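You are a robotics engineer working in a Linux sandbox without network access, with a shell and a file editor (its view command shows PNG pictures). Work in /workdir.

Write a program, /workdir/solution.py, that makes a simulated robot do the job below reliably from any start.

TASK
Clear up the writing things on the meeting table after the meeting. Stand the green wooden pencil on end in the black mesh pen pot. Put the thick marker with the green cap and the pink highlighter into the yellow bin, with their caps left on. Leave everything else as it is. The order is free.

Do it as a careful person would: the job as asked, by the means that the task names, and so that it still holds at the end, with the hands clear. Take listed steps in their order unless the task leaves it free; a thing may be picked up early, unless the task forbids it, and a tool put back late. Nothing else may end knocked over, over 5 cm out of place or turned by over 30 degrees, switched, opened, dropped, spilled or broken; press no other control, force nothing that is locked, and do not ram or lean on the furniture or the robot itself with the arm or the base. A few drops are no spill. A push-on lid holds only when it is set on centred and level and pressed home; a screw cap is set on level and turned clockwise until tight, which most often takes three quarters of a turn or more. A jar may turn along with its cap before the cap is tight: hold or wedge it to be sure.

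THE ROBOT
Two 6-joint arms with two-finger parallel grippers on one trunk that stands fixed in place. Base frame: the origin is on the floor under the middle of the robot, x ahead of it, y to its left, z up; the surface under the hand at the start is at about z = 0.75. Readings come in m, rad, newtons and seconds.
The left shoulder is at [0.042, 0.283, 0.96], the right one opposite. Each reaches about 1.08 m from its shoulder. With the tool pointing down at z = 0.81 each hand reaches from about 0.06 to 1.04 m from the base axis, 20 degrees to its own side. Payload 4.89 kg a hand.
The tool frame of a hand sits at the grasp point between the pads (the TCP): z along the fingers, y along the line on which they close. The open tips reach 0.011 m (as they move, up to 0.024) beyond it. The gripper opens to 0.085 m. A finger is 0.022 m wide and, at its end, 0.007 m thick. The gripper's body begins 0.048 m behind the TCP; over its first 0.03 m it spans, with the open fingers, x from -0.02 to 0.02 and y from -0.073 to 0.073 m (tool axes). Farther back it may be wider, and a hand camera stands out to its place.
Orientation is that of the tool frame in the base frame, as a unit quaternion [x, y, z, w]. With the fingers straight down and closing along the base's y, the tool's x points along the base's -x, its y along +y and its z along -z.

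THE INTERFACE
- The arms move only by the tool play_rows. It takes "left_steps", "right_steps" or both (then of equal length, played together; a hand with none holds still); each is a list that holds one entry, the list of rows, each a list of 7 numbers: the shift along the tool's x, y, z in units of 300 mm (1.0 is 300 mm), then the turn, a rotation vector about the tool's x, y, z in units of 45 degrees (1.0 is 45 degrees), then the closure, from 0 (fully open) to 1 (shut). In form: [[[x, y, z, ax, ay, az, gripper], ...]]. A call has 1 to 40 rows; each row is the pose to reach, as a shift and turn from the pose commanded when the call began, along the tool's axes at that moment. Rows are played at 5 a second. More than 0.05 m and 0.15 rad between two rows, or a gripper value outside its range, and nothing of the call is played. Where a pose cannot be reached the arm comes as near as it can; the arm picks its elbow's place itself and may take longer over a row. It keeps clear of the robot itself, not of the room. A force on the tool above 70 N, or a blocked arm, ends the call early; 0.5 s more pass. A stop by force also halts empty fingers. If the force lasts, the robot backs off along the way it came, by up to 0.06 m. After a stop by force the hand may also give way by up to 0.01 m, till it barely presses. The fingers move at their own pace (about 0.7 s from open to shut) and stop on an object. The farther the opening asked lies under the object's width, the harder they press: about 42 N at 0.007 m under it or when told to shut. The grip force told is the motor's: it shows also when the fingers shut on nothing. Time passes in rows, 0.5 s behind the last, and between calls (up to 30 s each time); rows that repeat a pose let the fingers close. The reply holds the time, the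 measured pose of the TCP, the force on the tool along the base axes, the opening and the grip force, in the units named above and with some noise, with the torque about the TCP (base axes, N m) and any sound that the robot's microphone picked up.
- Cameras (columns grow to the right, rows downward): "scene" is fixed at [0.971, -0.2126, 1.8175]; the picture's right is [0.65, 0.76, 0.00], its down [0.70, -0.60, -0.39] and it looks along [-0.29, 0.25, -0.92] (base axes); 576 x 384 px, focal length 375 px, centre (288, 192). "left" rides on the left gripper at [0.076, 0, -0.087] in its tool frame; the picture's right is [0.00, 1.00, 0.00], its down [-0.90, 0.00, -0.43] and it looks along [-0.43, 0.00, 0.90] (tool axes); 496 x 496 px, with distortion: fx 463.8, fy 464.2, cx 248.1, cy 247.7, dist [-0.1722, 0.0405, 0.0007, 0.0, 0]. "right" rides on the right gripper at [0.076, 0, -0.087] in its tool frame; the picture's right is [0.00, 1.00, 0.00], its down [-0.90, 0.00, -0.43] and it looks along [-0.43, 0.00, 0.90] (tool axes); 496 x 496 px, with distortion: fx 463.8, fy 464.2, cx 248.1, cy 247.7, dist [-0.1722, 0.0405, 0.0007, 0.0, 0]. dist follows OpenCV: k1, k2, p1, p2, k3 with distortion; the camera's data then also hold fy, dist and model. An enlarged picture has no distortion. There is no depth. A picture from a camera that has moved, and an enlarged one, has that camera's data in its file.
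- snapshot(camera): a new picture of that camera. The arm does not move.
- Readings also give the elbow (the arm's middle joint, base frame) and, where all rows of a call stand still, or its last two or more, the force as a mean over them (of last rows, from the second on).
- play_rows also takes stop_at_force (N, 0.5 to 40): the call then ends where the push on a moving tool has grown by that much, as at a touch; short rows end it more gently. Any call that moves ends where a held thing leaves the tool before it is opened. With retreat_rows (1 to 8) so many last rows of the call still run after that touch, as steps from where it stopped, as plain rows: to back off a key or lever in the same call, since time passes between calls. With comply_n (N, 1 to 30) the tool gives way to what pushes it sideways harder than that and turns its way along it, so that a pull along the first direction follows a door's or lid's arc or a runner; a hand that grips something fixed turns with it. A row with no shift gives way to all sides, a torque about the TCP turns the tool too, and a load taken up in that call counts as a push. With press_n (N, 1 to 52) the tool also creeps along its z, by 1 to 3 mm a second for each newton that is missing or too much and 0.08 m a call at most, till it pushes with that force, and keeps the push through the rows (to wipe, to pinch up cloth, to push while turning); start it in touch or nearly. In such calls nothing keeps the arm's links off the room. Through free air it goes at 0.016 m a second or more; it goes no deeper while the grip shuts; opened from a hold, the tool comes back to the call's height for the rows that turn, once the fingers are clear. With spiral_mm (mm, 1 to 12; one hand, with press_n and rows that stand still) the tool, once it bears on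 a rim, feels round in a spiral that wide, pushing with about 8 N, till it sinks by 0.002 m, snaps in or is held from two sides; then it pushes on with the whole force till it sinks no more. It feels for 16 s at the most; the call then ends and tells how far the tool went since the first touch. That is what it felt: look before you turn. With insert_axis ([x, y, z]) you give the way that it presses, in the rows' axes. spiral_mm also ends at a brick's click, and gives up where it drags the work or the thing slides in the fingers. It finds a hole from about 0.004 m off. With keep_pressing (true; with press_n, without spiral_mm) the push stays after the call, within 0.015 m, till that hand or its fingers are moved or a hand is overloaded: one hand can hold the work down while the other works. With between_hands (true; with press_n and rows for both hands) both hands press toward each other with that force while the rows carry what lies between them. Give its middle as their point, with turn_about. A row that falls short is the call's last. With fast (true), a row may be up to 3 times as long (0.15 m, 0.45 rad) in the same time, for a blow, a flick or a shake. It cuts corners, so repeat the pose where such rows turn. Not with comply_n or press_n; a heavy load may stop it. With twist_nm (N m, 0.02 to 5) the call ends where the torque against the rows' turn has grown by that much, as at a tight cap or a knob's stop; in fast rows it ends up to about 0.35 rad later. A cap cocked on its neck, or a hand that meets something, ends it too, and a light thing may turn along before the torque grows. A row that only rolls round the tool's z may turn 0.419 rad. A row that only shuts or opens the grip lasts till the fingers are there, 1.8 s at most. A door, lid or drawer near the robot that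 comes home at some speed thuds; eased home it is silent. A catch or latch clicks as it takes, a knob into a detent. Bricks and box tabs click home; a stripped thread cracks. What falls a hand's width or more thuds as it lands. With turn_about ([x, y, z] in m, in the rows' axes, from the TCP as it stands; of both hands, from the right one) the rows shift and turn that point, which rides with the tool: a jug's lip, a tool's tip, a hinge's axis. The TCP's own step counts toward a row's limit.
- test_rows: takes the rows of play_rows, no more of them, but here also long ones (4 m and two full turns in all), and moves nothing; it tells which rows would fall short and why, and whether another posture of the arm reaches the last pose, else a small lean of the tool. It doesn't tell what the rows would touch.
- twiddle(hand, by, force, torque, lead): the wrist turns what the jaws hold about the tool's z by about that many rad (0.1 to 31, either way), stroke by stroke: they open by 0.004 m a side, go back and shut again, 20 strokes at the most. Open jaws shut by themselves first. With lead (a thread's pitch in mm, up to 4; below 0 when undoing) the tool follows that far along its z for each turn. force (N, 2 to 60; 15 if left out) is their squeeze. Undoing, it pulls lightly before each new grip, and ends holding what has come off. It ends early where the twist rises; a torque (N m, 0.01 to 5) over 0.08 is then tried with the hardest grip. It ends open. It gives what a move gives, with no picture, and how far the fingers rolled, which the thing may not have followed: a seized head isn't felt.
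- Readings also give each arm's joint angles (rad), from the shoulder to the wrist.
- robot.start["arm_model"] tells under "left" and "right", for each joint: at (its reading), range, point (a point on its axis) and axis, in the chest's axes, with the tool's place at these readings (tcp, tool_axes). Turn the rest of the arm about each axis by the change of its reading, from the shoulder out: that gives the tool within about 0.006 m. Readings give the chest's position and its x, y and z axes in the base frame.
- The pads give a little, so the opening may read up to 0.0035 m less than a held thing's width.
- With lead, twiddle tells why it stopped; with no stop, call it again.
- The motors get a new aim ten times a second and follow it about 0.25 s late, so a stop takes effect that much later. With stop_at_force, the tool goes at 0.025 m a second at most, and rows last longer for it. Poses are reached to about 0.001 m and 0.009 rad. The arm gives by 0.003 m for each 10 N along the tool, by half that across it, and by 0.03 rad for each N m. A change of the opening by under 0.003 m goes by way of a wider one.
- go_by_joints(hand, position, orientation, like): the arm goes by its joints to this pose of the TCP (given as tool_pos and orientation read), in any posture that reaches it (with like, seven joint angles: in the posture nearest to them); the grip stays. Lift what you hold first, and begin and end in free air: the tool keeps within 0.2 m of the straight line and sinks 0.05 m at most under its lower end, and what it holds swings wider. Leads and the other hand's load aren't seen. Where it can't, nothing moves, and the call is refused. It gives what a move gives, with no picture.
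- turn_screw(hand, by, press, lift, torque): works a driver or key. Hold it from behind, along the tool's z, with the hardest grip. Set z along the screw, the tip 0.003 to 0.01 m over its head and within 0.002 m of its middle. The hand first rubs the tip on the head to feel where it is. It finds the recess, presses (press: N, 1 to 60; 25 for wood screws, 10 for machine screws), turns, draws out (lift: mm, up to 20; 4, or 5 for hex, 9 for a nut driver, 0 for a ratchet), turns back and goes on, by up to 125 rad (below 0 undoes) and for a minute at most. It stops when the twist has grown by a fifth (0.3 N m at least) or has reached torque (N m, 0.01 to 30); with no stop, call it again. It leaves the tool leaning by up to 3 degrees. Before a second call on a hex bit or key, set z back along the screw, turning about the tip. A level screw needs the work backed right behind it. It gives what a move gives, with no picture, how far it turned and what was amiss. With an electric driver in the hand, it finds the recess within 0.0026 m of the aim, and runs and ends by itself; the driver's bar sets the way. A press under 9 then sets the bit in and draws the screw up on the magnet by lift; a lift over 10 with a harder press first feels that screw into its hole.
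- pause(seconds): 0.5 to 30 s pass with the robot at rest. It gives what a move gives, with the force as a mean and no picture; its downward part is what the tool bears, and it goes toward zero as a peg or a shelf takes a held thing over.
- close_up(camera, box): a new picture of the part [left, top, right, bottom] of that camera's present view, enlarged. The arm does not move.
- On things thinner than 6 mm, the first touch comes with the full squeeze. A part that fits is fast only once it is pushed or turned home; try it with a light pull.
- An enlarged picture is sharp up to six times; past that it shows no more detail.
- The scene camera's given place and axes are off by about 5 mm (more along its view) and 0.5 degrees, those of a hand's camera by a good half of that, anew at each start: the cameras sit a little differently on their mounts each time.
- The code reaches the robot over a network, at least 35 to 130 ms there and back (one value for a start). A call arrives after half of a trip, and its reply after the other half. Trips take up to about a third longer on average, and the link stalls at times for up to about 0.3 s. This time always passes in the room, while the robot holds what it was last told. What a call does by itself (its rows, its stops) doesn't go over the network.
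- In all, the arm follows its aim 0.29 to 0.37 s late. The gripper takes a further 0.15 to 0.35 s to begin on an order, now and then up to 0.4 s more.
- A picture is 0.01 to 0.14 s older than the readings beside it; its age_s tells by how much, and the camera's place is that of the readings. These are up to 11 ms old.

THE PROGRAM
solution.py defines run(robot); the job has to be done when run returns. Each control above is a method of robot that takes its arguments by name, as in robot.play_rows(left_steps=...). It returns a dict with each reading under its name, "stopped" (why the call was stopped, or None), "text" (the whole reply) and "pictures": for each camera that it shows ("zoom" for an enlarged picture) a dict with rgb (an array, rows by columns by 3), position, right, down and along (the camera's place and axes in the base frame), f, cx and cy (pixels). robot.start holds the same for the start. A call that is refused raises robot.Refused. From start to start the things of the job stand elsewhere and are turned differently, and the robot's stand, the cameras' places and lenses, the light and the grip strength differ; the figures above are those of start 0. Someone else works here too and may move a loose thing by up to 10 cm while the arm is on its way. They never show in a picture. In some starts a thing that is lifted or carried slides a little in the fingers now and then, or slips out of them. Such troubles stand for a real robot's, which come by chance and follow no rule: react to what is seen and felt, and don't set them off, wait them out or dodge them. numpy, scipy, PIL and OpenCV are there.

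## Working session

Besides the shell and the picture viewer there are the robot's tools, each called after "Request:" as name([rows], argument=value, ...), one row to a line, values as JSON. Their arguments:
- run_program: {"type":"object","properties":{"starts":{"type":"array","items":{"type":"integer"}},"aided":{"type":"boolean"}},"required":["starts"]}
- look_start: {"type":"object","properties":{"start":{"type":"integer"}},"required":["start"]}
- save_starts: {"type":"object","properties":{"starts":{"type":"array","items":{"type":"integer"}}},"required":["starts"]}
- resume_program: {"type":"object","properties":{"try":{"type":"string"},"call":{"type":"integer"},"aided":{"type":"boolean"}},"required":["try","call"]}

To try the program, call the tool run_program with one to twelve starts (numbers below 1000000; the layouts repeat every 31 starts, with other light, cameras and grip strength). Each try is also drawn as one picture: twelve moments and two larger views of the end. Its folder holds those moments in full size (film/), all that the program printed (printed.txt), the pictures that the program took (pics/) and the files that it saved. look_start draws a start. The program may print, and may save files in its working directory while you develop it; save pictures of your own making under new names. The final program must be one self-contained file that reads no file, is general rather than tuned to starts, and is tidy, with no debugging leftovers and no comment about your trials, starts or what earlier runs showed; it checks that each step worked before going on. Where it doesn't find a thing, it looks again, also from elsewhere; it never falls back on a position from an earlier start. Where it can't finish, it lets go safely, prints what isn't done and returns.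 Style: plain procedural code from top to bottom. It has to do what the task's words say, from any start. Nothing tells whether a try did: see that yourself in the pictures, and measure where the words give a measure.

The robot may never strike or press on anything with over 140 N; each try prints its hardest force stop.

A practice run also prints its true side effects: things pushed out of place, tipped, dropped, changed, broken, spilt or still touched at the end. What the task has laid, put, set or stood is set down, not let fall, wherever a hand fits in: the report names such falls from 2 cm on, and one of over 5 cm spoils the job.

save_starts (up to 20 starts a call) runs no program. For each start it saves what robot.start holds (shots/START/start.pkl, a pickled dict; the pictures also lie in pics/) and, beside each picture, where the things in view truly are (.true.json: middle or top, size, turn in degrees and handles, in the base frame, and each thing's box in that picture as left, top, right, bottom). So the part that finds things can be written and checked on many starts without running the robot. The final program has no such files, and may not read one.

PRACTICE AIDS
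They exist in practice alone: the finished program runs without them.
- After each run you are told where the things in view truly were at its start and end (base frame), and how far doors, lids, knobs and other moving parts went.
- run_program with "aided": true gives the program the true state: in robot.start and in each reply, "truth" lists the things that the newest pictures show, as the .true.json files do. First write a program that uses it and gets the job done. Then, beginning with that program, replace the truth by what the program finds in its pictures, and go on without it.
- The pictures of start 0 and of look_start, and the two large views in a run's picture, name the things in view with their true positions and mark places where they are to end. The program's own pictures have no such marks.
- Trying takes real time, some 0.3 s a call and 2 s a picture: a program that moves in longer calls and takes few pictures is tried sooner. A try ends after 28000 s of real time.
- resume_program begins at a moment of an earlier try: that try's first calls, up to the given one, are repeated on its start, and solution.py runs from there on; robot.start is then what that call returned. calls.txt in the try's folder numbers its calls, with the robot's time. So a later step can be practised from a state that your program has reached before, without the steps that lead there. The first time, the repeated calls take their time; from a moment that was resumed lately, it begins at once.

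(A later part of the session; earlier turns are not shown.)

Request:
run_program(starts=[32,33,35,40,41,42,43,44,45,46,47,48], aided=true)

```text
start 32: the program ran to its end; ended at 256 s after 87 calls; force stops 0; side effects: none; picture: runs/010_start32/film.png
truly, at the start (base frame, m): whiteboard marker middle [0.819, 0.282, 0.759], turned -70.0 degrees; parts bin middle [0.957, 0.043, 0.805], turned -11.0 degrees; pencil middle [0.7, -0.081, 0.754], turned -70.0 degrees; pen pot middle [0.8, -0.279, 0.799], turned -8.0 degrees; highlighter middle [0.719, 0.122, 0.759], turned -70.0 degrees; highlighter cap middle [0.743, 0.073, 0.759], turned -70.0 degrees; marker cap middle [0.843, 0.233, 0.759], turned -70.0 degrees
truly, at the end (base frame, m): whiteboard marker middle [0.973, 0.04, 0.764], turned 35.0 degrees; parts bin middle [0.957, 0.043, 0.805], turned -11.0 degrees; pencil middle [0.819, -0.305, 0.84], turned -54.0 degrees; pen pot middle [0.801, -0.28, 0.799], turned -8.0 degrees; highlighter middle [0.949, 0.034, 0.778], turned 103.0 degrees
truly, parts that move: cable box lid turns from 0 (shut) to 105 (open) degrees: -0 at the start, -0 to -0 on the way, -0 at the end

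start 33: the program ran to its end; ended at 238 s after 84 calls; force stops 0; side effects: none; picture: runs/010_start33/film.png
truly, at the start (base frame, m): whiteboard marker middle [0.819, 0.332, 0.759], turned -70.0 degrees; parts bin middle [0.956, 0.018, 0.805], turned 88.0 degrees; pencil middle [0.7, -0.031, 0.754], turned -70.0 degrees; pen pot middle [0.665, -0.233, 0.799], turned -110.0 degrees; highlighter middle [0.719, 0.172, 0.759], turned -70.0 degrees
truly, at the end (base frame, m): whiteboard marker middle [0.964, -0.001, 0.765], turned -40.0 degrees; parts bin middle [0.956, 0.018, 0.805], turned 88.0 degrees; pencil middle [0.667, -0.265, 0.84], turned -123.0 degrees; pen pot middle [0.665, -0.235, 0.799], turned -111.0 degrees; highlighter middle [0.962, 0.043, 0.765], turned -48.0 degrees
truly, parts that move: cable box lid turns from 0 (shut) to 105 (open) degrees: -0 at the start, -0 to -0 on the way, -0 at the end

start 35: the program ran to its end; ended at 243 s after 87 calls; force stops 0; side effects: none; picture: runs/010_start35/film.png
truly, at the start (base frame, m): whiteboard marker middle [0.819, 0.282, 0.759], turned -70.0 degrees; parts bin middle [0.95, 0.018, 0.805], turned 59.0 degrees; pencil middle [0.7, -0.081, 0.754], turned -70.0 degrees; pen pot middle [0.662, -0.375, 0.799], turned 23.0 degrees; highlighter middle [0.719, 0.122, 0.759], turned -70.0 degrees; marker cap middle [0.843, 0.233, 0.759], turned -70.0 degrees; highlighter cap middle [0.743, 0.073, 0.759], turned -70.0 degrees
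truly, at the end (base frame, m): whiteboard marker middle [0.958, 0.028, 0.764], turned 10.0 degrees; parts bin middle [0.95, 0.018, 0.805], turned 59.0 degrees; pencil middle [0.631, -0.371, 0.84], turned 149.0 degrees; pen pot middle [0.662, -0.375, 0.799], turned 23.0 degrees; highlighter middle [0.937, -0.006, 0.777], turned 10.0 degrees
truly, parts that move: cable box lid turns from 0 (shut) to 105 (open) degrees: -0 at the start, -0 to -0 on the way, -0 at the end

start 40: the program ran to its end; ended at 212 s after 82 calls; force stops 0; side effects: none; picture: runs/010_start40/film.png
truly, at the start (base frame, m): whiteboard marker middle [0.819, 0.332, 0.759], turned -70.0 degrees; parts bin middle [0.939, 0.09, 0.805], turned 128.0 degrees; pencil middle [0.7, -0.031, 0.754], turned -70.0 degrees; pen pot middle [0.701, -0.356, 0.799], turned 142.0 degrees; highlighter middle [0.719, 0.172, 0.759], turned -70.0 degrees; highlighter cap middle [0.743, 0.123, 0.759], turned -70.0 degrees; marker cap middle [0.843, 0.283, 0.759], turned -70.0 degrees
truly, at the end (base frame, m): whiteboard marker middle [0.952, 0.094, 0.765], turned 173.0 degrees; parts bin middle [0.938, 0.091, 0.805], turned 128.0 degrees; pencil middle [0.689, -0.387, 0.84], turned -139.0 degrees; pen pot middle [0.7, -0.358, 0.799], turned 143.0 degrees; highlighter middle [0.935, 0.106, 0.765], turned -8.0 degrees
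truly, parts that move: cable box lid turns from 0 (shut) to 105 (open) degrees: -0 at the start, -0 to -0 on the way, -0 at the end

start 41: the program ran to its end; ended at 253 s after 89 calls; force stops 0; side effects: none; picture: runs/010_start41/film.png
truly, at the start (base frame, m): whiteboard marker middle [0.819, 0.232, 0.759], turned -70.0 degrees; parts bin middle [0.936, -0.029, 0.805], turned 172.0 degrees; pencil middle [0.7, -0.131, 0.754], turned -70.0 degrees; pen pot middle [0.791, -0.293, 0.799], turned 32.0 degrees; highlighter middle [0.719, 0.072, 0.759], turned -70.0 degrees; highlighter cap middle [0.743, 0.023, 0.759], turned -70.0 degrees
truly, at the end (base frame, m): whiteboard marker middle [0.937, -0.036, 0.765], turned 126.0 degrees; parts bin middle [0.936, -0.028, 0.805], turned 172.0 degrees; pencil middle [0.782, -0.26, 0.84], turned 102.0 degrees; pen pot middle [0.79, -0.29, 0.799], turned 31.0 degrees; highlighter middle [0.917, -0.012, 0.765], turned -53.0 degrees
truly, parts that move: cable box lid turns from 0 (shut) to 105 (open) degrees: -0 at the start, -0 to -0 on the way, -0 at the end

start 42: the program ran to its end; ended at 237 s after 85 calls; force stops 0; side effects: none; picture: runs/010_start42/film.png
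truly, at the start (base frame, m): whiteboard marker middle [0.819, 0.282, 0.759], turned -70.0 degrees; parts bin middle [0.948, -0.028, 0.805], turned -62.0 degrees; pencil middle [0.7, -0.081, 0.754], turned -70.0 degrees; pen pot middle [0.777, -0.258, 0.799], turned -164.0 degrees; highlighter middle [0.719, 0.122, 0.759], turned -70.0 degrees; highlighter cap middle [0.743, 0.073, 0.759], turned -70.0 degrees; marker cap middle [0.843, 0.233, 0.759], turned -70.0 degrees
truly, at the end (base frame, m): whiteboard marker middle [0.963, -0.048, 0.765], turned 165.0 degrees; parts bin middle [0.948, -0.028, 0.805], turned -62.0 degrees; pencil middle [0.794, -0.232, 0.84], turned 59.0 degrees; pen pot middle [0.777, -0.258, 0.799], turned -164.0 degrees; highlighter middle [0.949, -0.021, 0.765], turned -16.0 degrees
truly, parts that move: cable box lid turns from 0 (shut) to 105 (open) degrees: -0 at the start, -0 to -0 on the way, -0 at the end

start 43: the program ran to its end; ended at 344 s after 113 calls; force stops 0; side effects: none; picture: runs/010_start43/film.png
truly, at the start (base frame, m): whiteboard marker middle [0.869, 0.332, 0.759], turned -70.0 degrees; parts bin middle [0.962, 0.024, 0.805], turned 88.0 degrees; pencil middle [0.75, -0.031, 0.754], turned -70.0 degrees; pen pot middle [0.774, -0.336, 0.799], turned 61.0 degrees; highlighter middle [0.769, 0.172, 0.759], turned -70.0 degrees
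truly, at the end (base frame, m): whiteboard marker middle [0.971, -0.001, 0.765], turned 136.0 degrees; parts bin middle [0.962, 0.024, 0.805], turned 88.0 degrees; pencil middle [0.805, -0.333, 0.84], turned 12.0 degrees; pen pot middle [0.774, -0.336, 0.799], turned 61.0 degrees; highlighter middle [0.974, 0.032, 0.765], turned 136.0 degrees
truly, parts that move: cable box lid turns from 0 (shut) to 105 (open) degrees: -0 at the start, -0 to -0 on the way, -0 at the end

start 44: the program ran to its end; ended at 268 s after 89 calls; force stops 0; side effects: none; picture: runs/010_start44/film.png
truly, at the start (base frame, m): whiteboard marker middle [0.819, 0.282, 0.759], turned -70.0 degrees; parts bin middle [0.951, -0.009, 0.805], turned 6.0 degrees; pencil middle [0.7, -0.081, 0.754], turned -70.0 degrees; pen pot middle [0.831, -0.323, 0.799], turned -12.0 degrees; highlighter middle [0.719, 0.122, 0.759], turned -70.0 degrees; highlighter cap middle [0.743, 0.073, 0.759], turned -70.0 degrees; marker cap middle [0.843, 0.233, 0.759], turned -70.0 degrees
truly, at the end (base frame, m): whiteboard marker middle [0.959, -0.008, 0.765], turned 53.0 degrees; parts bin middle [0.951, -0.009, 0.805], turned 6.0 degrees; pencil middle [0.848, -0.35, 0.84], turned -50.0 degrees; pen pot middle [0.831, -0.324, 0.799], turned -12.0 degrees; highlighter middle [0.937, -0.028, 0.765], turned 54.0 degrees
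truly, parts that move: cable box lid turns from 0 (shut) to 105 (open) degrees: -0 at the start, -0 to -0 on the way, -0 at the end

start 45: the program ran to its end; ended at 275 s after 92 calls; force stops 0; side effects: none; picture: runs/010_start45/film.png
truly, at the start (base frame, m): whiteboard marker middle [0.869, 0.332, 0.759], turned -70.0 degrees; parts bin middle [0.98, 0.062, 0.805], turned -145.0 degrees; pencil middle [0.75, -0.031, 0.754], turned -70.0 degrees; pen pot middle [0.808, -0.174, 0.799], turned 79.0 degrees; highlighter middle [0.769, 0.172, 0.759], turned -70.0 degrees
truly, at the end (base frame, m): whiteboard marker middle [0.973, 0.044, 0.765], turned -23.0 degrees; parts bin middle [0.98, 0.062, 0.805], turned -145.0 degrees; pencil middle [0.837, -0.183, 0.839], turned -18.0 degrees; pen pot middle [0.808, -0.174, 0.799], turned 79.0 degrees; highlighter middle [1.009, 0.028, 0.765], turned 141.0 degrees
truly, parts that move: cable box lid turns from 0 (shut) to 105 (open) degrees: -0 at the start, -0 to -0 on the way, -0 at the end

start 46: the program ran to its end; ended at 257 s after 90 calls; force stops 0; side effects: none; picture: runs/010_start46/film.png
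truly, at the start (base frame, m): whiteboard marker middle [0.819, 0.282, 0.759], turned -70.0 degrees; parts bin middle [0.893, -0.128, 0.805], turned -104.0 degrees; pencil middle [0.7, -0.081, 0.754], turned -70.0 degrees; pen pot middle [0.682, -0.325, 0.799], turned 129.0 degrees; highlighter middle [0.719, 0.122, 0.759], turned -70.0 degrees
truly, at the end (base frame, m): whiteboard marker middle [0.913, -0.119, 0.765], turned -153.0 degrees; parts bin middle [0.898, -0.126, 0.805], turned -104.0 degrees; pencil middle [0.704, -0.347, 0.84], turned -41.0 degrees; pen pot middle [0.682, -0.325, 0.799], turned 129.0 degrees; highlighter middle [0.892, -0.137, 0.765], turned 27.0 degrees
truly, parts that move: cable box lid turns from 0 (shut) to 105 (open) degrees: -0 at the start, -0 to -0 on the way, -0 at the end

start 47: the program ran to its end; ended at 247 s after 91 calls; force stops 0; side effects: none; picture: runs/010_start47/film.png
truly, at the start (base frame, m): whiteboard marker middle [0.819, 0.282, 0.759], turned -70.0 degrees; parts bin middle [0.912, -0.116, 0.805], turned 103.0 degrees; pencil middle [0.7, -0.081, 0.754], turned -70.0 degrees; pen pot middle [0.718, -0.294, 0.799], turned -47.0 degrees; highlighter middle [0.719, 0.122, 0.759], turned -70.0 degrees; highlighter cap middle [0.743, 0.073, 0.759], turned -70.0 degrees
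truly, at the end (base frame, m): whiteboard marker middle [0.917, -0.129, 0.765], turned -33.0 degrees; parts bin middle [0.912, -0.116, 0.805], turned 103.0 degrees; pencil middle [0.694, -0.316, 0.84], turned -136.0 degrees; pen pot middle [0.717, -0.295, 0.799], turned -48.0 degrees; highlighter middle [0.913, -0.09, 0.764], turned 147.0 degrees
truly, parts that move: cable box lid turns from 0 (shut) to 105 (open) degrees: -0 at the start, -0 to -0 on the way, -0 at the end

start 48: the program ran to its end; ended at 262 s after 89 calls; force stops 0; side effects: none; picture: runs/010_start48/film.png
truly, at the start (base frame, m): whiteboard marker middle [0.819, 0.232, 0.759], turned -70.0 degrees; parts bin middle [0.939, -0.081, 0.805], turned -8.0 degrees; pencil middle [0.7, -0.131, 0.754], turned -70.0 degrees; pen pot middle [0.78, -0.471, 0.799], turned -27.0 degrees; highlighter middle [0.719, 0.072, 0.759], turned -70.0 degrees; marker cap middle [0.843, 0.183, 0.759], turned -70.0 degrees; highlighter cap middle [0.743, 0.023, 0.759], turned -70.0 degrees
truly, at the end (base frame, m): whiteboard marker middle [0.971, -0.084, 0.764], turned -143.0 degrees; parts bin middle [0.939, -0.081, 0.805], turned -8.0 degrees; pencil middle [0.796, -0.499, 0.84], turned -58.0 degrees; pen pot middle [0.78, -0.472, 0.799], turned -28.0 degrees; highlighter middle [0.92, -0.081, 0.765], turned 36.0 degrees
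truly, parts that move: cable box lid turns from 0 (shut) to 105 (open) degrees: -0 at the start, -0 to -0 on the way, -0 at the end
```

```bash
cd /workdir && python3 dev/sum.py runs/010_*
```

```text
== runs/010_start32
   marker bin = (left, , 0.0153) | highlighter bin = (left, , 0.0094) | pencil pot = (right, , 0.0131)
   END pencil off pot 0.031 z 0.840 tilt 8 | pens z 0.764 0.778
== runs/010_start33
   marker bin = (left, , 0.0110) | highlighter bin = (left, , 0.0084) | pencil pot = (right, , 0.0131)
   END pencil off pot 0.030 z 0.840 tilt 8 | pens z 0.765 0.765
== runs/010_start35
   marker bin = (left, , 0.0108) | highlighter bin = (left, , 0.0067) | pencil pot = (right, , 0.0131)
     36 INHAND marker along 3.6 off [-0.8  0.5  5.7] tilt 98 model 90
   END pencil off pot 0.031 z 0.840 tilt 9 | pens z 0.764 0.777
== runs/010_start40
   marker bin = (left, , 0.0167) | highlighter bin = (left, , 0.0116) | pencil pot = (right, , 0.0131)
   END pencil off pot 0.031 z 0.840 tilt 8 | pens z 0.765 0.765
== runs/010_start41
   marker bin = (left, , 0.0166) | highlighter bin = (left, , 0.0104) | pencil pot = (right, , 0.0131)
   END pencil off pot 0.031 z 0.840 tilt 8 | pens z 0.765 0.765
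== runs/010_start42
   marker bin = (left, , 0.0125) | highlighter bin = (left, , 0.0089) | pencil pot = (right, , 0.0131)
   END pencil off pot 0.031 z 0.840 tilt 9 | pens z 0.765 0.765
== runs/010_start43
   marker bin = (left, , 0.0110) | highlighter bin = (left, , 0.0101) | pencil pot = (right, , 0.0131) | pencil pot = (right, , 0.0131) | pencil pot = (right, , 0.0131)
     122 > come_over_pen right pencil = False
     123 > clear_away pencil = False
     149 > come_over_pen right pencil = False
     150 > clear_away pencil = False
   END pencil off pot 0.031 z 0.840 tilt 9 | pens z 0.765 0.765
== runs/010_start44
   marker bin = (left, , 0.0162) | highlighter bin = (left, , 0.0081) | pencil pot = (right, , 0.0131)
   END pencil off pot 0.031 z 0.840 tilt 8 | pens z 0.765 0.765
== runs/010_start45
   marker bin = (left, , 0.0107) | highlighter bin = (left, , 0.0055) | pencil pot = (right, , 0.0131)
     141 > pot_is_still_there = None
   END pencil off pot 0.030 z 0.839 tilt 11 | pens z 0.765 0.765
== runs/010_start46
   marker bin = (left, , 0.0055) | highlighter bin = (right, , 0.0112) | pencil pot = (right, , 0.0131)
   END pencil off pot 0.031 z 0.840 tilt 9 | pens z 0.765 0.765
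== runs/010_start47
   marker bin = (left, , 0.0111) | highlighter bin = (right, , 0.0101) | pencil pot = (right, , 0.0131)
   END pencil off pot 0.031 z 0.840 tilt 9 | pens z 0.765 0.764
== runs/010_start48
   marker bin = (left, , 0.0090) | highlighter bin = (right, , 0.0134) | pencil pot = (right, , 0.0131)
   END pencil off pot 0.031 z 0.840 tilt 8 | pens z 0.764 0.765
```

```bash
cd /workdir; wc -l dev/p*.py solution.py; cat dev/p0_head.py dev/p1_move.py
```

```text
   234 dev/p0_head.py
    91 dev/p1_move.py
   269 dev/p2_see.py
   164 dev/p3_plan.py
   284 dev/p4_job.py
    63 dev/plan1.py
    16 dev/potv.py
    16 dev/prof.py
  1103 solution.py
  2240 total
"""Clear up the writing things: both markers into the yellow bin, the pencil into the pen pot.

The things are found in the pictures by their colours and shapes.  Each grasp is planned
together with the pose that sets the pen down, against simple models of the hand, the bin
and the pot.  Every step is checked by sight or by feel, and done again if it failed.
"""
import cv2
import numpy as np
from scipy.optimize import least_squares
from scipy.spatial.transform import Rotation

UP = np.array([0.0, 0.0, 1.0])
HANDS = ("left", "right")
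FULL_OPENING = 0.085
TABLE_GUESS = 0.75

# Length and radius of each pen.  From its middle toward its cap or point: where it may be gripped,
# and the stretches that show its colour.
PENS = {
    "marker": dict(goal="bin", length=0.143, radius=0.0085, grip=(-0.045, 0.010), colour="green", contrast=0.35,
                   coloured=[(-0.0715, -0.0535), (0.0295, 0.0715)]),
    "highlighter": dict(goal="bin", length=0.143, radius=0.0085, grip=(-0.045, 0.010), colour="pink", contrast=0.3,
                        coloured=[(-0.0085, 0.0715)]),
    "pencil": dict(goal="pot", length=0.172, radius=0.0037, grip=(0.035, 0.050), colour="green", contrast=0.2,
                   coloured=[(-0.086, 0.066)]),
}
POT_RADIUS, POT_HEIGHT, POT_FLOOR = 0.040, 0.098, 0.004
BIN_FLOOR = 0.005
# The bin's outline, as (x, half width, z) from the middle of its foot, x toward its low front.
BIN_CORNERS = np.array([[x, side * y, z] for side in (-1, 1) for x, y, z in (
    (-0.099, 0.074, 0.0), (0.082, 0.073, 0.0), (0.114, 0.0745, 0.0325), (0.119, 0.076, 0.056),
    (0.083, 0.0814, 0.1046), (-0.098, 0.0811, 0.105), (-0.118, 0.0765, 0.110), (-0.1185, 0.077, 0.0986))])
WORK_AREA = np.array([[0.45, -0.75], [1.2, 0.6]])
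SEARCH_SPOTS = [(0.68, 0.12), (0.68, 0.42), (0.95, 0.42), (0.95, 0.12),
                (0.95, -0.18), (0.92, -0.5), (0.68, -0.5), (0.68, -0.18)]
MOST_ATTEMPTS = 9


# ---------------------------------------------------------------- geometry

def dot(a, b):
    return (a * b).sum(-1)


def unit(v):
    return v / np.maximum(np.linalg.norm(v, axis=-1, keepdims=True), 1e-9)


def heading(angle):
    """The level unit vector at this angle from the base's x."""
    return np.stack([np.cos(angle), np.sin(angle), np.zeros_like(angle)], -1)


def turns(axes, *angles):
    """Rotation matrices for turns about the named moving axes."""
    return Rotation.from_euler(axes, np.stack(np.broadcast_arrays(*angles), -1)).as_matrix()


def apply(R, v):
    return (R @ v[..., None])[..., 0]


def angle_between(Ra, Rb):
    return float(Rotation.from_matrix(Ra.T @ Rb).magnitude())


def refine(score, X, spread, low=-np.inf, high=np.inf, rounds=20):
    """Improve the best few distinct candidates of X by ever closer random steps.  Returns the best and its score."""
    rng = np.random.default_rng(0)
    scores = score(X)
    left, keep = scores.astype(float), []
    while len(keep) < 24 and np.isfinite(left.max()):
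        keep.append(np.argmax(left))
        left[np.linalg.norm((X - X[keep[-1]]) / np.maximum(spread, 1e-9), axis=1) < 2.5] = -np.inf
    X, scores = X[keep], scores[keep]
    for k in range(rounds):
        shape = (len(X), 70 * X.shape[1] // len(X) + 8, X.shape[1])
        steps = rng.normal(size=shape) * rng.uniform(0.1, 1, (*shape[:2], 1)) * spread * 0.87 ** k
        steps[:, 0] = 0
        tries = np.clip(X[:, None] + steps, low, high)
        merits = score(tries.reshape(-1, shape[2])).reshape(shape[:2])
        keep = np.argsort(-merits.max(1))[:max(2, int(24 * 0.82 ** k))]
        X, scores = tries[keep, merits[keep].argmax(1)], merits[keep].max(1)
    return X[0], float(scores[0])


def search(score, low, high, first=None):
    """The point of a box with the highest score, and that score."""
    low, high = np.array(low, float), np.array(high, float)
    X = np.random.default_rng(1).uniform(low, high, (500 * len(low), len(low)))
    if first is not None:
        X[0] = np.clip(first, low, high)
    return refine(score, X, 0.12 * (high - low), low, high)


# ---------------------------------------------------------------- the arms and hands

def arm_geometry(start, hand):
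    """Base point and link lengths of one arm."""
    model = start["arm_model"][hand]
    point, axis = np.array(model["point"]), np.array(model["axis"])
    flat = point - np.outer(point @ axis[1], axis[1])
    return dict(base=point[0] + start["chest position"], side=np.sign(point[0][1]),
                span=np.linalg.norm(flat[3] - flat[1]) + np.linalg.norm(flat[4] - flat[3]),
                link=abs((point[6] - point[5]) @ axis[5]), offset=abs((point[6] - point[0]) @ axis[1]),
                tool=abs((np.array(model["tcp"]) - point[5]) @ axis[6]), roll_limit=model["range"][6][1])


def wrist_of(arm, p, z):
    """For a TCP at p pointing along z: the wrist's middle, the normal of the arm's plane and the wrist link."""
    wrist = p - arm["tool"] * z
    d = wrist - arm["base"]
    swing = np.arcsin(np.clip(arm["offset"] / np.hypot(d[..., 0], d[..., 1]), -1, 1))
    normal = heading(np.arctan2(d[..., 1], d[..., 0]) + arm["side"] * swing + np.pi / 2)
    return wrist, normal, unit(np.cross(z, normal))


def roll_of(arm, p, R):
    """The last joint's angle at a pose, up to its sign."""
    link = wrist_of(arm, p, R[..., 2])[2]
    return np.arctan2(dot(link, R[..., 1]), -dot(link, R[..., 0]))


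def orientation_with_roll(arm, p, z, roll):
    link = wrist_of(arm, p, z)[2]
    x = -link * np.cos(roll)[..., None] - np.cross(z, link) * np.sin(roll)[..., None]
    return np.stack([x, np.cross(z, x), z], -1)


def out_of_reach(arm, p, R):
    """By about how many metres a pose lies outside what the arm does with ease; 0 within."""
    wrist, normal, link = wrist_of(arm, p, R[..., 2])
    d = wrist - arm["link"] * link - arm["base"]
    stretch = np.sqrt(np.maximum(dot(d, d) - dot(d, normal) ** 2, 0))
    return (np.maximum(stretch - (arm["span"] - 0.006), 0) + np.maximum(0.3 - stretch, 0)
            + 0.1 * np.maximum(np.abs(roll_of(arm, p, R)) - (arm["roll_limit"] - 0.12), 0)
            + 0.1 * np.maximum(np.abs(dot(R[..., 2], normal)) - 0.75, 0)
            + 0.1 * np.maximum(R[..., 2, 2] + 0.35, 0))


def tip_reach(opening):
    """How far the finger tips stand out beyond the TCP."""
    return 0.024 - 0.057 + np.sqrt(0.057 ** 2 - (opening / 2 - 0.006) ** 2)


def ball_chain(a, b, radius):
    count = int(np.ceil(np.linalg.norm(np.subtract(b, a)) / (1.3 * radius))) + 1
    return np.c_[np.linspace(a, b, count), np.full(count, radius)]


def hand_balls(opening):
    """Balls (x, y, z, radius; tool frame) that fill the fingers, the gripper's body and its camera."""
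    half, back = 500 * opening, 1000 * (tip_reach(opening) - 0.024)
    chains = [([0, 0, -35 + 2 * back], [0, 0, -90], 21), ([0, 0, -125], [0, 0, -205], 41),
              ([-40, 0, -98], [-40, 0, -110], 19), ([81, 0, -101], [45, 0, -122], 19)]
    for side in (-1, 1):
        chains.append(([0, side * 25, -85], [0, side * 50, -78 + back], 15))
        for x in (-5, 5):
            chains.append(([x, side * (half + 6), 18 + back], [x, side * (half + 6), -20 + back], 6.5))
            chains.append(([x, side * (half + 19), -27 + back], [x, side * (56 + half / 6), -70 + 1.5 * back], 8))
    return np.vstack([ball_chain(*chain) for chain in chains]) / 1000


def body_balls(arm, p, R, opening):
    """Middles and radii of the balls of hand and wrist at a pose, or at many poses."""
    balls = hand_balls(opening)
    wrist, normal, link = wrist_of(arm, p, R[..., 2])
    joint = wrist - arm["link"] * link
    joints = np.stack([wrist, joint, joint + arm["side"] * 0.11 * normal], -2)
    middles = p[..., None, :] + balls[:, :3] @ np.swapaxes(R, -1, -2)
    return np.concatenate([middles, joints], -2), np.r_[balls[:, 3], 0.06, 0.06, 0.06]


# ---------------------------------------------------------------- the things on the table

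def in_bin_frame(world, points):
    """Points in the bin's frame: from the middle of its foot, x toward its low front."""
    x, y, yaw = world["bin"]
    return (points - [x, y, world["table"]]) @ turns("ZYX", yaw, 0, 0)


def bin_distance(world, points):
    """Distance from the bin's walls."""
    local = in_bin_frame(world, points).astype(np.float32)
    x, y, z = local[..., 0], np.abs(local[..., 1]), local[..., 2]
    outside = np.maximum.reduce([y - 0.081, np.abs(x) - 0.119, z - 0.11, 0.827 * (x - 0.119) + 0.563 * (z - 0.059)])
    hollow = np.maximum.reduce([y - 0.071, -0.096 - x, x - 0.108, 0.76 * (x - 0.083) - 0.65 * (z - BIN_FLOOR)])
    return np.maximum(outside, -hollow)


def pot_distance(world, points):
    d = points - [*world["pot"], world["table"]]
    return np.maximum(np.hypot(d[..., 0], d[..., 1]) - POT_RADIUS - 0.002, d[..., 2] - POT_HEIGHT)


def pen_distance(world, name, points):
    middle, axis = world[name]
    half = PENS[name]["length"] / 2 - PENS[name]["radius"]
    d = points - middle
    along = d @ axis
    beside = np.maximum(dot(d, d) - along ** 2, 0)
    return np.sqrt(beside + np.maximum(np.abs(along) - half, 0) ** 2) - PENS[name]["radius"]


def clearance(world, middles, radii, skip=()):
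    """The least gap between these balls and the known things.  A pen may be passed more closely."""
    gaps = [np.full(middles.shape[:-1], 1.0)]
    for name in ("bin", "pot", *PENS):
        if name in skip or world[name] is None:
            continue
        if name == "bin":
            gaps.append(bin_distance(world, middles))
        elif name == "pot":
            gaps.append(pot_distance(world, middles))
        else:
            gaps.append(pen_distance(world, name, middles) + 0.008)
    return (np.minimum.reduce(gaps) - radii).min(-1)


def pen_balls(name, middle, axis):
    pen = PENS[name]
    along = np.linspace(-1, 1, 11) * (pen["length"] / 2 - pen["radius"])
    return middle[..., None, :] + along[:, None] * axis[..., None, :], np.full(11, pen["radius"])


def within_bin(world, points):
    if world["bin"] is None:
        return np.zeros(len(points), bool)
    return (np.abs(in_bin_frame(world, points)[:, :2]) < [0.12, 0.08]).all(1)


def spot_of(world, name):
    """The middle of a thing whose place is known."""
    return world[name][0] if name in PENS else np.array([*world[name][:2], world["table"] + 0.05])

# ---------------------------------------------------------------- moving

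def pose_of(world, hand):
    now = world["now"]
    return np.array(now[hand + "_tool_pos"]), Rotation.from_quat(now[hand + "_orientation"]).as_matrix()


def opening_of(world, hand):
    return world["now"][hand + "_opening"]


def play(world, hand, positions, orientations, **options):
    """Lead the hand through these poses, a row each.  False if a call was stopped on the way."""
    closure = 1 - world["opening"][hand] / FULL_OPENING
    done = 0
    while done < len(positions):
        p, R = pose_of(world, hand)
        shifts = (positions[done:done + 40] - p) @ R / 0.3
        spins = Rotation.from_matrix(R.T @ orientations[done:done + 40]).as_rotvec() / (np.pi / 4)
        rows = np.c_[shifts, spins, np.full(len(shifts), closure)]
        rows = rows[:max(1, int(np.cumprod(np.linalg.norm(spins, axis=1) < 2.6).sum()))]
        world["now"] = world["robot"].play_rows(**{hand + "_steps": [rows.tolist()]}, **options)
        done += len(rows)
        reached, turned = pose_of(world, hand)
        if (world["now"]["stopped"] or np.linalg.norm(reached - positions[done - 1]) > 0.012
                or angle_between(turned, orientations[done - 1]) > 0.04):
            return False
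    return True


def move_straight(world, hand, p, R=None, step=0.03, **options):
    p0, R0 = pose_of(world, hand)
    spin = np.zeros(3) if R is None else Rotation.from_matrix(R0.T @ R).as_rotvec()
    count = int(max(np.linalg.norm(p - p0) / step, np.linalg.norm(spin) / 0.08)) + 1
    share = np.arange(1, count + 1)[:, None] / count
    return play(world, hand, p0 + share * (p - p0), R0 @ Rotation.from_rotvec(share * spin).as_matrix(), **options)


def move_gently(world, hand, p, R=None, step=0.005):
    """A slow straight move that ends at a touch.  Returns how far short of p it was stopped; 0 if it wasn't."""
    if move_straight(world, hand, p, R, step=step, stop_at_force=4):
        return 0.0
    return float(np.linalg.norm(pose_of(world, hand)[0] - p))


def set_opening(world, hand, opening):
    world["opening"][hand] = opening
    p, R = pose_of(world, hand)
    play(world, hand, np.array([p] * 4), np.array([R] * 4))


def room_along(world, hand, p, R):
    """The least gap that the hand and what it holds keep from the table and the things, for each pose."""
    middles, radii = body_balls(world["arms"][hand], p, R, max(world["opening"][hand], 0.02))
    held = world["held"][hand]
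    if held:
        pen, pen_radii = pen_balls(held["name"], p + apply(R, held["middle"]), apply(R, held["axis"]))
        middles, radii = np.concatenate([middles, pen], -2), np.r_[radii, pen_radii]
    return np.minimum(clearance(world, middles, radii), (middles[..., 2] - radii).min(-1) - world["table"])


def travel(world, hand, p, R):
    """Go through free air to a pose, in an arc as high as needed, with the last joint within its range."""
    arm = world["arms"][hand]
    p0, R0 = pose_of(world, hand)
    roll0, roll1 = roll_of(arm, p0, R0), roll_of(arm, p, R)
    share = (1 - np.cos(np.linspace(0, np.pi, 400))) / 2
    z = unit(R0[:, 2] + share[:, None] * (R[:, 2] - R0[:, 2]))
    best = None
    for rise in (0.0, 0.04, 0.08, 0.13, 0.2):
        path = p0 + share[:, None] * (p - p0) + rise * np.sin(np.pi * share)[:, None] * UP
        turned = orientation_with_roll(arm, path, z, roll0 + share * (roll1 - roll0))
        room = room_along(world, hand, path[::8], turned[::8])
        wanted = min(0.03, room[0] - 0.002, room[-1] - 0.002)
        merit = min(room.min(), wanted) - out_of_reach(arm, path, turned).max()
        if best is None or merit > best[0] + 1e-4:
            best = merit, path, turned
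    _, path, turned = best
    spins = Rotation.from_matrix(np.swapaxes(turned[:-1], 1, 2) @ turned[1:]).magnitude()
    pace = max(np.linalg.norm(np.diff(path, axis=0), axis=1).max() / 0.042, spins.max() / 0.11)
    picks = np.linspace(0, 399, int(399 * pace) + 2).round().astype(int)[1:]
    return play(world, hand, path[picks], turned[picks])


def park(world, hand):
    """Take a hand up and aside, out of the other's way and out of the scene camera's view."""
    arm = world["arms"][hand]
    spot = arm["base"] + [0.45, 0.0, 0.2]
    if np.linalg.norm(pose_of(world, hand)[0] - spot) > 0.02:
        travel(world, hand, spot, orientation_with_roll(arm, spot, -UP, np.array(0.0)))
```

```bash
cd /workdir; cat dev/p2_see.py
```

```text
# ---------------------------------------------------------------- pictures

def project(view, points):
    """The pixels at which points show in a picture, and their depths."""
    local = (points - view["position"]).astype(np.float32) @ view["axes"].astype(np.float32)
    depth = np.maximum(local[..., 2], 1e-3)
    x, y = np.clip(local[..., 0] / depth, -3, 3), np.clip(local[..., 1] / depth, -3, 3)
    k1, k2, p1, p2, k3 = view["dist"].tolist()
    r2 = x * x + y * y
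    scale = 1 + r2 * (k1 + r2 * (k2 + r2 * k3)) + 2 * (p1 * y + p2 * x)
    (fx, _, cx), (_, fy, cy) = view["K"][:2].tolist()
    return fx * (x * scale + p2 * r2) + cx, fy * (y * scale + p1 * r2) + cy, depth


def sight_lines(view, pixels):
    """For each pixel, where its line of sight is at a depth of 1, in the camera's axes."""
    return cv2.undistortPoints(pixels.astype(float).reshape(-1, 1, 2), view["K"], view["dist"])[:, 0]


def on_level(view, pixels, z):
    rays = np.c_[sight_lines(view, pixels), np.ones(len(pixels))] @ view["axes"].T
    return view["position"] + rays * ((z - view["position"][2]) / np.minimum(rays[:, 2:], -0.05))


def in_work_area(points):
    return ((points[:, :2] > WORK_AREA[0]) & (points[:, :2] < WORK_AREA[1])).all(1)


def sample(view, channel, points):
    """A channel's values where these points show; 0 outside the picture."""
    u, v, _ = project(view, points.reshape(len(points), -1, 3))
    values = [cv2.remap(view[channel], u[i:i + 30000], v[i:i + 30000], cv2.INTER_LINEAR) for i in range(0, len(u), 30000)]
    return np.concatenate(values).reshape(points.shape[:-1])


def free_of(view, middles, radii):
    """1 in the pixels that these balls don't hide."""
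    mask = np.ones(view["light"].shape, np.float32)
    for u, v, depth, radius in zip(*project(view, middles), radii):
        if depth > 1.5 * radius and max(abs(u), abs(v)) < 5000:
            cv2.circle(mask, (round(u), round(v)), round(view["K"][0, 0] * radius / depth), 0, -1)
    return mask


def make_view(world, picture, on_hand):
    """A picture prepared for the search: its camera, its colour channels, and where the robot hides things."""
    r, g, b = cv2.split(cv2.GaussianBlur(picture["rgb"].astype(np.float32), (0, 0), 0.8))
    view = dict(position=np.array(picture["position"]), dist=np.array(picture.get("dist", np.zeros(5)), float),
                axes=np.array([picture["right"], picture["down"], picture["along"]]).T, on_hand=on_hand,
                K=np.array([[picture["f"], 0, picture["cx"]], [0, picture.get("fy", picture["f"]), picture["cy"]], [0, 0, 1]]),
                light=np.log(r + g + b + 15), yellow=(np.minimum(r, g) - b) / (np.maximum(r, g) + 15),
                green=np.maximum((g - np.maximum(r, b)) / (g + 10), -0.12),
                pink=np.maximum((np.minimum(r, 1.6 * b) - g) / (r + 15), 0.0))
    balls = []
    for hand in HANDS:
        p, R = pose_of(world, hand)
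        middles, radii = body_balls(world["arms"][hand], p, R, max(opening_of(world, hand), 0.004))
        balls += [np.c_[middles, radii], ball_chain(middles[-1], world["now"][hand + "_elbow"], 0.06)]
        held = world["held"][hand]
        if held:
            middle, reach = p + R @ held["middle"], R @ held["axis"] * PENS[held["name"]]["length"] / 2
            balls.append(ball_chain(middle - reach, middle + reach, PENS[held["name"]]["radius"] + 0.001))
    balls = np.vstack(balls)
    view["free"] = free_of(view, balls[:, :3], balls[:, 3] + (0.002 if on_hand else 0.012))
    return view


# ---------------------------------------------------------------- finding things

def pen_match(view, name, middles, axes, partly=False):
    """How well a picture shows the pen at each of these poses: near 1 if wholly and plainly, near 0 if not at all.

    The pen's coloured stretches must show as a stripe of its width, and the stripe must end where they end.
    With partly, it is enough that they show as far as the picture reaches.
    """
    pen = PENS[name]
    along = np.arange(-pen["length"] / 2 - 0.01, pen["length"] / 2 + 0.012, 0.004)
    stretches = np.array([(along > a) & (along < b) for a, b in pen["coloured"]])
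    sight = middles - view["position"]
    across = unit(np.cross(axes, sight))
    flank = pen["radius"] + max(0.003, 2.2 * np.linalg.norm(sight, axis=1).mean() / view["K"][0, 0])
    offsets = np.array([-flank, -0.55 * pen["radius"], 0.55 * pen["radius"], flank])
    points = (middles[:, None, None] + along[:, None, None] * axes[:, None, None]
              + offsets[:, None] * across[:, None, None])
    colour = sample(view, pen["colour"], points)
    stripe = np.minimum(colour[..., 1], colour[..., 2]) - np.maximum(colour[..., 0], colour[..., 3])
    stripe = np.tanh(np.maximum(stripe, -0.02) / pen["contrast"])
    if partly:
        pictured = (sample(view, "light", points[:, :, 1]) > 0) & stretches.any(0)
        return dot(stripe, pictured) / np.maximum(pictured.sum(1), 3)
    stripe *= sample(view, "free", points[:, :, 1])
    if name == "pencil":
        yellow = sample(view, "yellow", points[:, :, ::3])
        stripe *= np.abs(yellow[..., 0] - yellow[..., 1]) < 0.35
    shown = np.maximum(stripe @ stretches.T / stretches.sum(1), 0)
    plain = ~stretches.any(0) * np.where(np.abs(along) > pen["length"] / 2, 1.0, 0.4)
    stray = np.maximum(stripe, 0) @ plain / stretches.sum()
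    match = 0.5 * (shown.mean(1) + shown.min(1)) - 0.5 * stray
    if name == "highlighter":
        light = sample(view, "light", points) @ [-0.5, 0.5, 0.5, -0.5]
        label, tail = (along > -0.048) & (along < -0.012), (along > -0.069) & (along < -0.056)
        match *= 0.6 + 0.4 * np.tanh(2 * (light[:, label].mean(1) - light[:, tail].mean(1)))
    if name == "pencil":
        wood = sample(view, "yellow", points[:, (along > 0.067) & (along < 0.076)]).mean(1)
        match *= 0.85 + 0.15 * np.tanh(8 * (wood[:, 1:3].mean(1) - wood[:, ::3].mean(1)))
    return match


def find_pen(world, view, name):
    """The best match of the lying pen: its middle and axis, and the match."""
    pen = PENS[name]
    z = world["table"] + pen["radius"]
    colour = view[pen["colour"]]
    size = pen["radius"] * view["K"][0, 0] / (view["position"][2] - z)
    salient = (cv2.GaussianBlur(colour, (0, 0), 0.7 * size) - cv2.GaussianBlur(colour, (0, 0), 3 * size)) * view["free"]
    peaks = (salient == cv2.dilate(salient, np.ones((int(2 * size) | 1,) * 2))) & (salient > 0.025) & (colour > 0.03)
    if not peaks.any():
        return None, 0.0
    spots = on_level(view, np.argwhere(peaks)[np.argsort(-salient[peaks])][:, ::-1], z)
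    spots = spots[in_work_area(spots)][:40]
    if not len(spots):
        return None, 0.0
    first, last = pen["coloured"][-1]
    spot, share, yaw = (a.ravel() for a in np.meshgrid(np.arange(len(spots)), [0.25, 0.5, 0.75], np.arange(0, 6.28, 0.07)))
    middles = spots[spot] - (first + share * (last - first))[:, None] * heading(yaw)

    def match(X):
        places = np.c_[X[:, :2], np.full(len(X), z)]
        # From afar, the marker in the bin looks much like the pencil.
        barred = within_bin(world, places) & (name == "pencil" and not view["on_hand"])
        return pen_match(view, name, places, heading(X[:, 2])) * ~barred

    X, best = refine(match, np.c_[middles[:, :2], yaw], [0.008, 0.008, 0.08])
    return (np.array([X[0], X[1], z]), heading(X[2])), best


def pot_match(view, spots, table):
    """How plainly the dark rings of the pot's rim and foot show for each of these spots, and what share is in view."""
    ring = heading(np.arange(28) * 2 * np.pi / 28)
    pixel = (view["position"][2] - table) / view["K"][0, 0]
    radii = POT_RADIUS - 0.0015 + np.array([0, max(0.004, 2.5 * pixel)])
    shape = np.concatenate([ring[:, None] * radii[:, None] + z * UP for z in (POT_HEIGHT - 0.002, POT_FLOOR)])
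    points = np.c_[spots, np.full(len(spots), table)][:, None, None] + shape
    light, free = sample(view, "light", points), sample(view, "free", points).min(2)
    return (np.tanh((light[..., 1] - light[..., 0]) / 0.25) * free).mean(1), free.mean(1)


def find_pot(view, table):
    """The best match of the pot: its place and the match."""
    low, high = WORK_AREA
    grid = np.mgrid[low[0]:high[0]:0.005, low[1]:high[1]:0.005].reshape(2, -1).T
    grid = grid[sample(view, "light", np.c_[grid, np.full(len(grid), table)][:, None])[:, 0] > 0]
    if not len(grid):
        return None, 0.0
    return refine(lambda X: pot_match(view, X, table)[0], grid, [0.004, 0.004], low, high, rounds=10)


def outside_hull(points, corners):
    """How far each point of a plane lies outside the convex hull of the corners; below 0 inside."""
    hull = corners[cv2.convexHull(corners.astype(np.float32), returnPoints=False)[:, 0]]
    sides = unit(np.roll(hull, -1, 0) - hull)
    normals = np.c_[sides[:, 1], -sides[:, 0]]
    return (points @ normals.T - dot(hull, normals)).max(1)


def bin_outline(view, table):
    """Sight lines to the outer edge of the largest yellow patch on the table, and the patch's middle."""
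    mask = cv2.morphologyEx((view["yellow"] > 0.45).astype(np.uint8), cv2.MORPH_OPEN, np.ones((3, 3)))
    patches = [c[:, 0] for c in cv2.findContours(mask, cv2.RETR_EXTERNAL, cv2.CHAIN_APPROX_NONE)[0] if len(c) > 40]
    flats = [on_level(view, patch, table + 0.06) for patch in patches]
    areas = [cv2.contourArea(flat[:, :2].astype(np.float32)) * in_work_area(flat).any() for flat in flats]
    if max(areas, default=0) < 0.003:
        return None
    middle = flats[np.argmax(areas)].mean(0)
    pixels = np.vstack([patch for patch, flat, area in zip(patches, flats, areas)
                        if area > 0.001 and np.linalg.norm(flat.mean(0) - middle) < 0.2])
    edge = sight_lines(view, pixels)
    clear = cv2.erode(view["free"], np.ones((9, 9)), borderValue=0)[pixels[:, 1], pixels[:, 0]] > 0
    edge = edge[clear & (outside_hull(edge, edge) * view["K"][0, 0] > -3)]
    return (edge[::1 + len(edge) // 250], middle) if len(edge) > 40 else None


def bin_misfit(view, edge, pose, table, camera_error=0.0):
    """How far, in metres, each edge point lies outside the outline that the bin has at this pose."""
    corners = BIN_CORNERS @ turns("ZYX", pose[2], 0, 0).T + [pose[0], pose[1], table]
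    local = (corners - view["position"]) @ view["axes"] + camera_error
    return outside_hull(edge, local[:, :2] / np.maximum(local[:, 2:], 0.02)) * local[:, 2].mean()


def find_bin(view, table):
    """The bin's pose that fits its outline in the picture best, and the share of the outline that fits.

    The error of the camera's place is fitted along with it, so that the shape alone tells front from back.
    """
    outline = bin_outline(view, table)
    if outline is None:
        return None, 0.0
    edge, middle = outline
    grain, doubt = (0.0015, [0.003, 0.003, 0.005]) if view["on_hand"] else (0.003, [0.01, 0.01, 0.015])

    def misfit(x):
        return bin_misfit(view, edge, x[:3], table, x[3:] * doubt) / grain

    def residuals(x, width):
        m = misfit(x) / width
        return np.r_[0.5 * np.sign(m) * np.sqrt(np.log1p(m * m)), x[3:]]

    def fit(x, width):
        return least_squares(residuals, x, args=(width,), x_scale=[0.003, 0.003, 0.03, 1, 1, 1], max_nfev=20)

    fits = [fit(fit([*middle[:2], yaw, 0, 0, 0], 8).x, 1) for yaw in np.arange(8) * np.pi / 4]
    best = min(fits, key=lambda result: result.cost).x
    return best[:3], float(np.mean(np.abs(misfit(best)) < 2))


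def find(world, view, name):
    """Where the picture plainly shows the bin, the pot or a lying pen; None if it doesn't."""
    if name == "bin":
        found, match = find_bin(view, world["table"])
    elif name == "pot":
        found, match = find_pot(view, world["table"])
    else:
        found, match = find_pen(world, view, name)
    return found if match > {"bin": 0.7, "pot": 0.4}.get(name, 0.4 if view["on_hand"] else 0.33) else None


def bin_is_still_there(world, view):
    outline = bin_outline(view, world["table"])
    return outline is not None and np.mean(np.abs(bin_misfit(view, outline[0], world["bin"], world["table"])) < 0.014) > 0.8


def pot_is_still_there(world, view):
    """True or False as the picture shows it; None if too much of the pot's place is hidden to tell."""
    shifts = np.mgrid[-10:11, -10:11].reshape(2, -1).T * (0.001 if view["on_hand"] else 0.002)
    match, share = pot_match(view, world["pot"] + shifts, world["table"])
    if (match > 0.06 + 0.4 * share).any():
        return True
    return False if share.mean() > 0.5 else None


def pen_is_still_there(world, view, name):
    middle, axis = world[name]
    shifts = np.mgrid[-5:6, -5:6, :1].reshape(3, -1).T / 1000
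    return pen_match(view, name, middle + shifts, np.tile(axis, (len(shifts), 1)), partly=True).max() > 0.4


def shows_in_bin(world, view, name):
    """Whether at least two square centimetres of the pen's colour show over the bin's floor."""
    x, y, yaw = world["bin"]
    floor = np.mgrid[-94:100:2, -68:69:2, 15:16].reshape(3, -1).T / 1000
    points = floor @ turns("ZYX", yaw, 0, 0).T + [x, y, world["table"]]
    return (sample(view, PENS[name]["colour"], points[:, None]) > 0.25).sum() * 0.002 ** 2 > 2e-4


def find_standing_pencil(world, views):
    """The middle and axis of the pencil if all these pictures show it standing in the pot, else None."""
    def poses(X):
        foot = X[:, :1] * heading(X[:, 1]) + POT_FLOOR * UP
        axes = unit(X[:, 2:3] * heading(X[:, 3]) + POT_HEIGHT * UP - foot)
        return [*world["pot"], world["table"]] + foot + PENS["pencil"]["length"] / 2 * axes, axes

    def match(X):
        middles, axes = poses(X)
        return np.max([np.mean([pen_match(view, "pencil", middles, up * axes) for view in views], 0) for up in (1, -1)], 0)

    X, best = search(match, [0, -4, 0.025, -4], [POT_RADIUS, 4, POT_RADIUS + 0.003, 4])
    middles, axes = poses(X[None])
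    return (middles[0], axes[0]) if best > 0.3 else None
```

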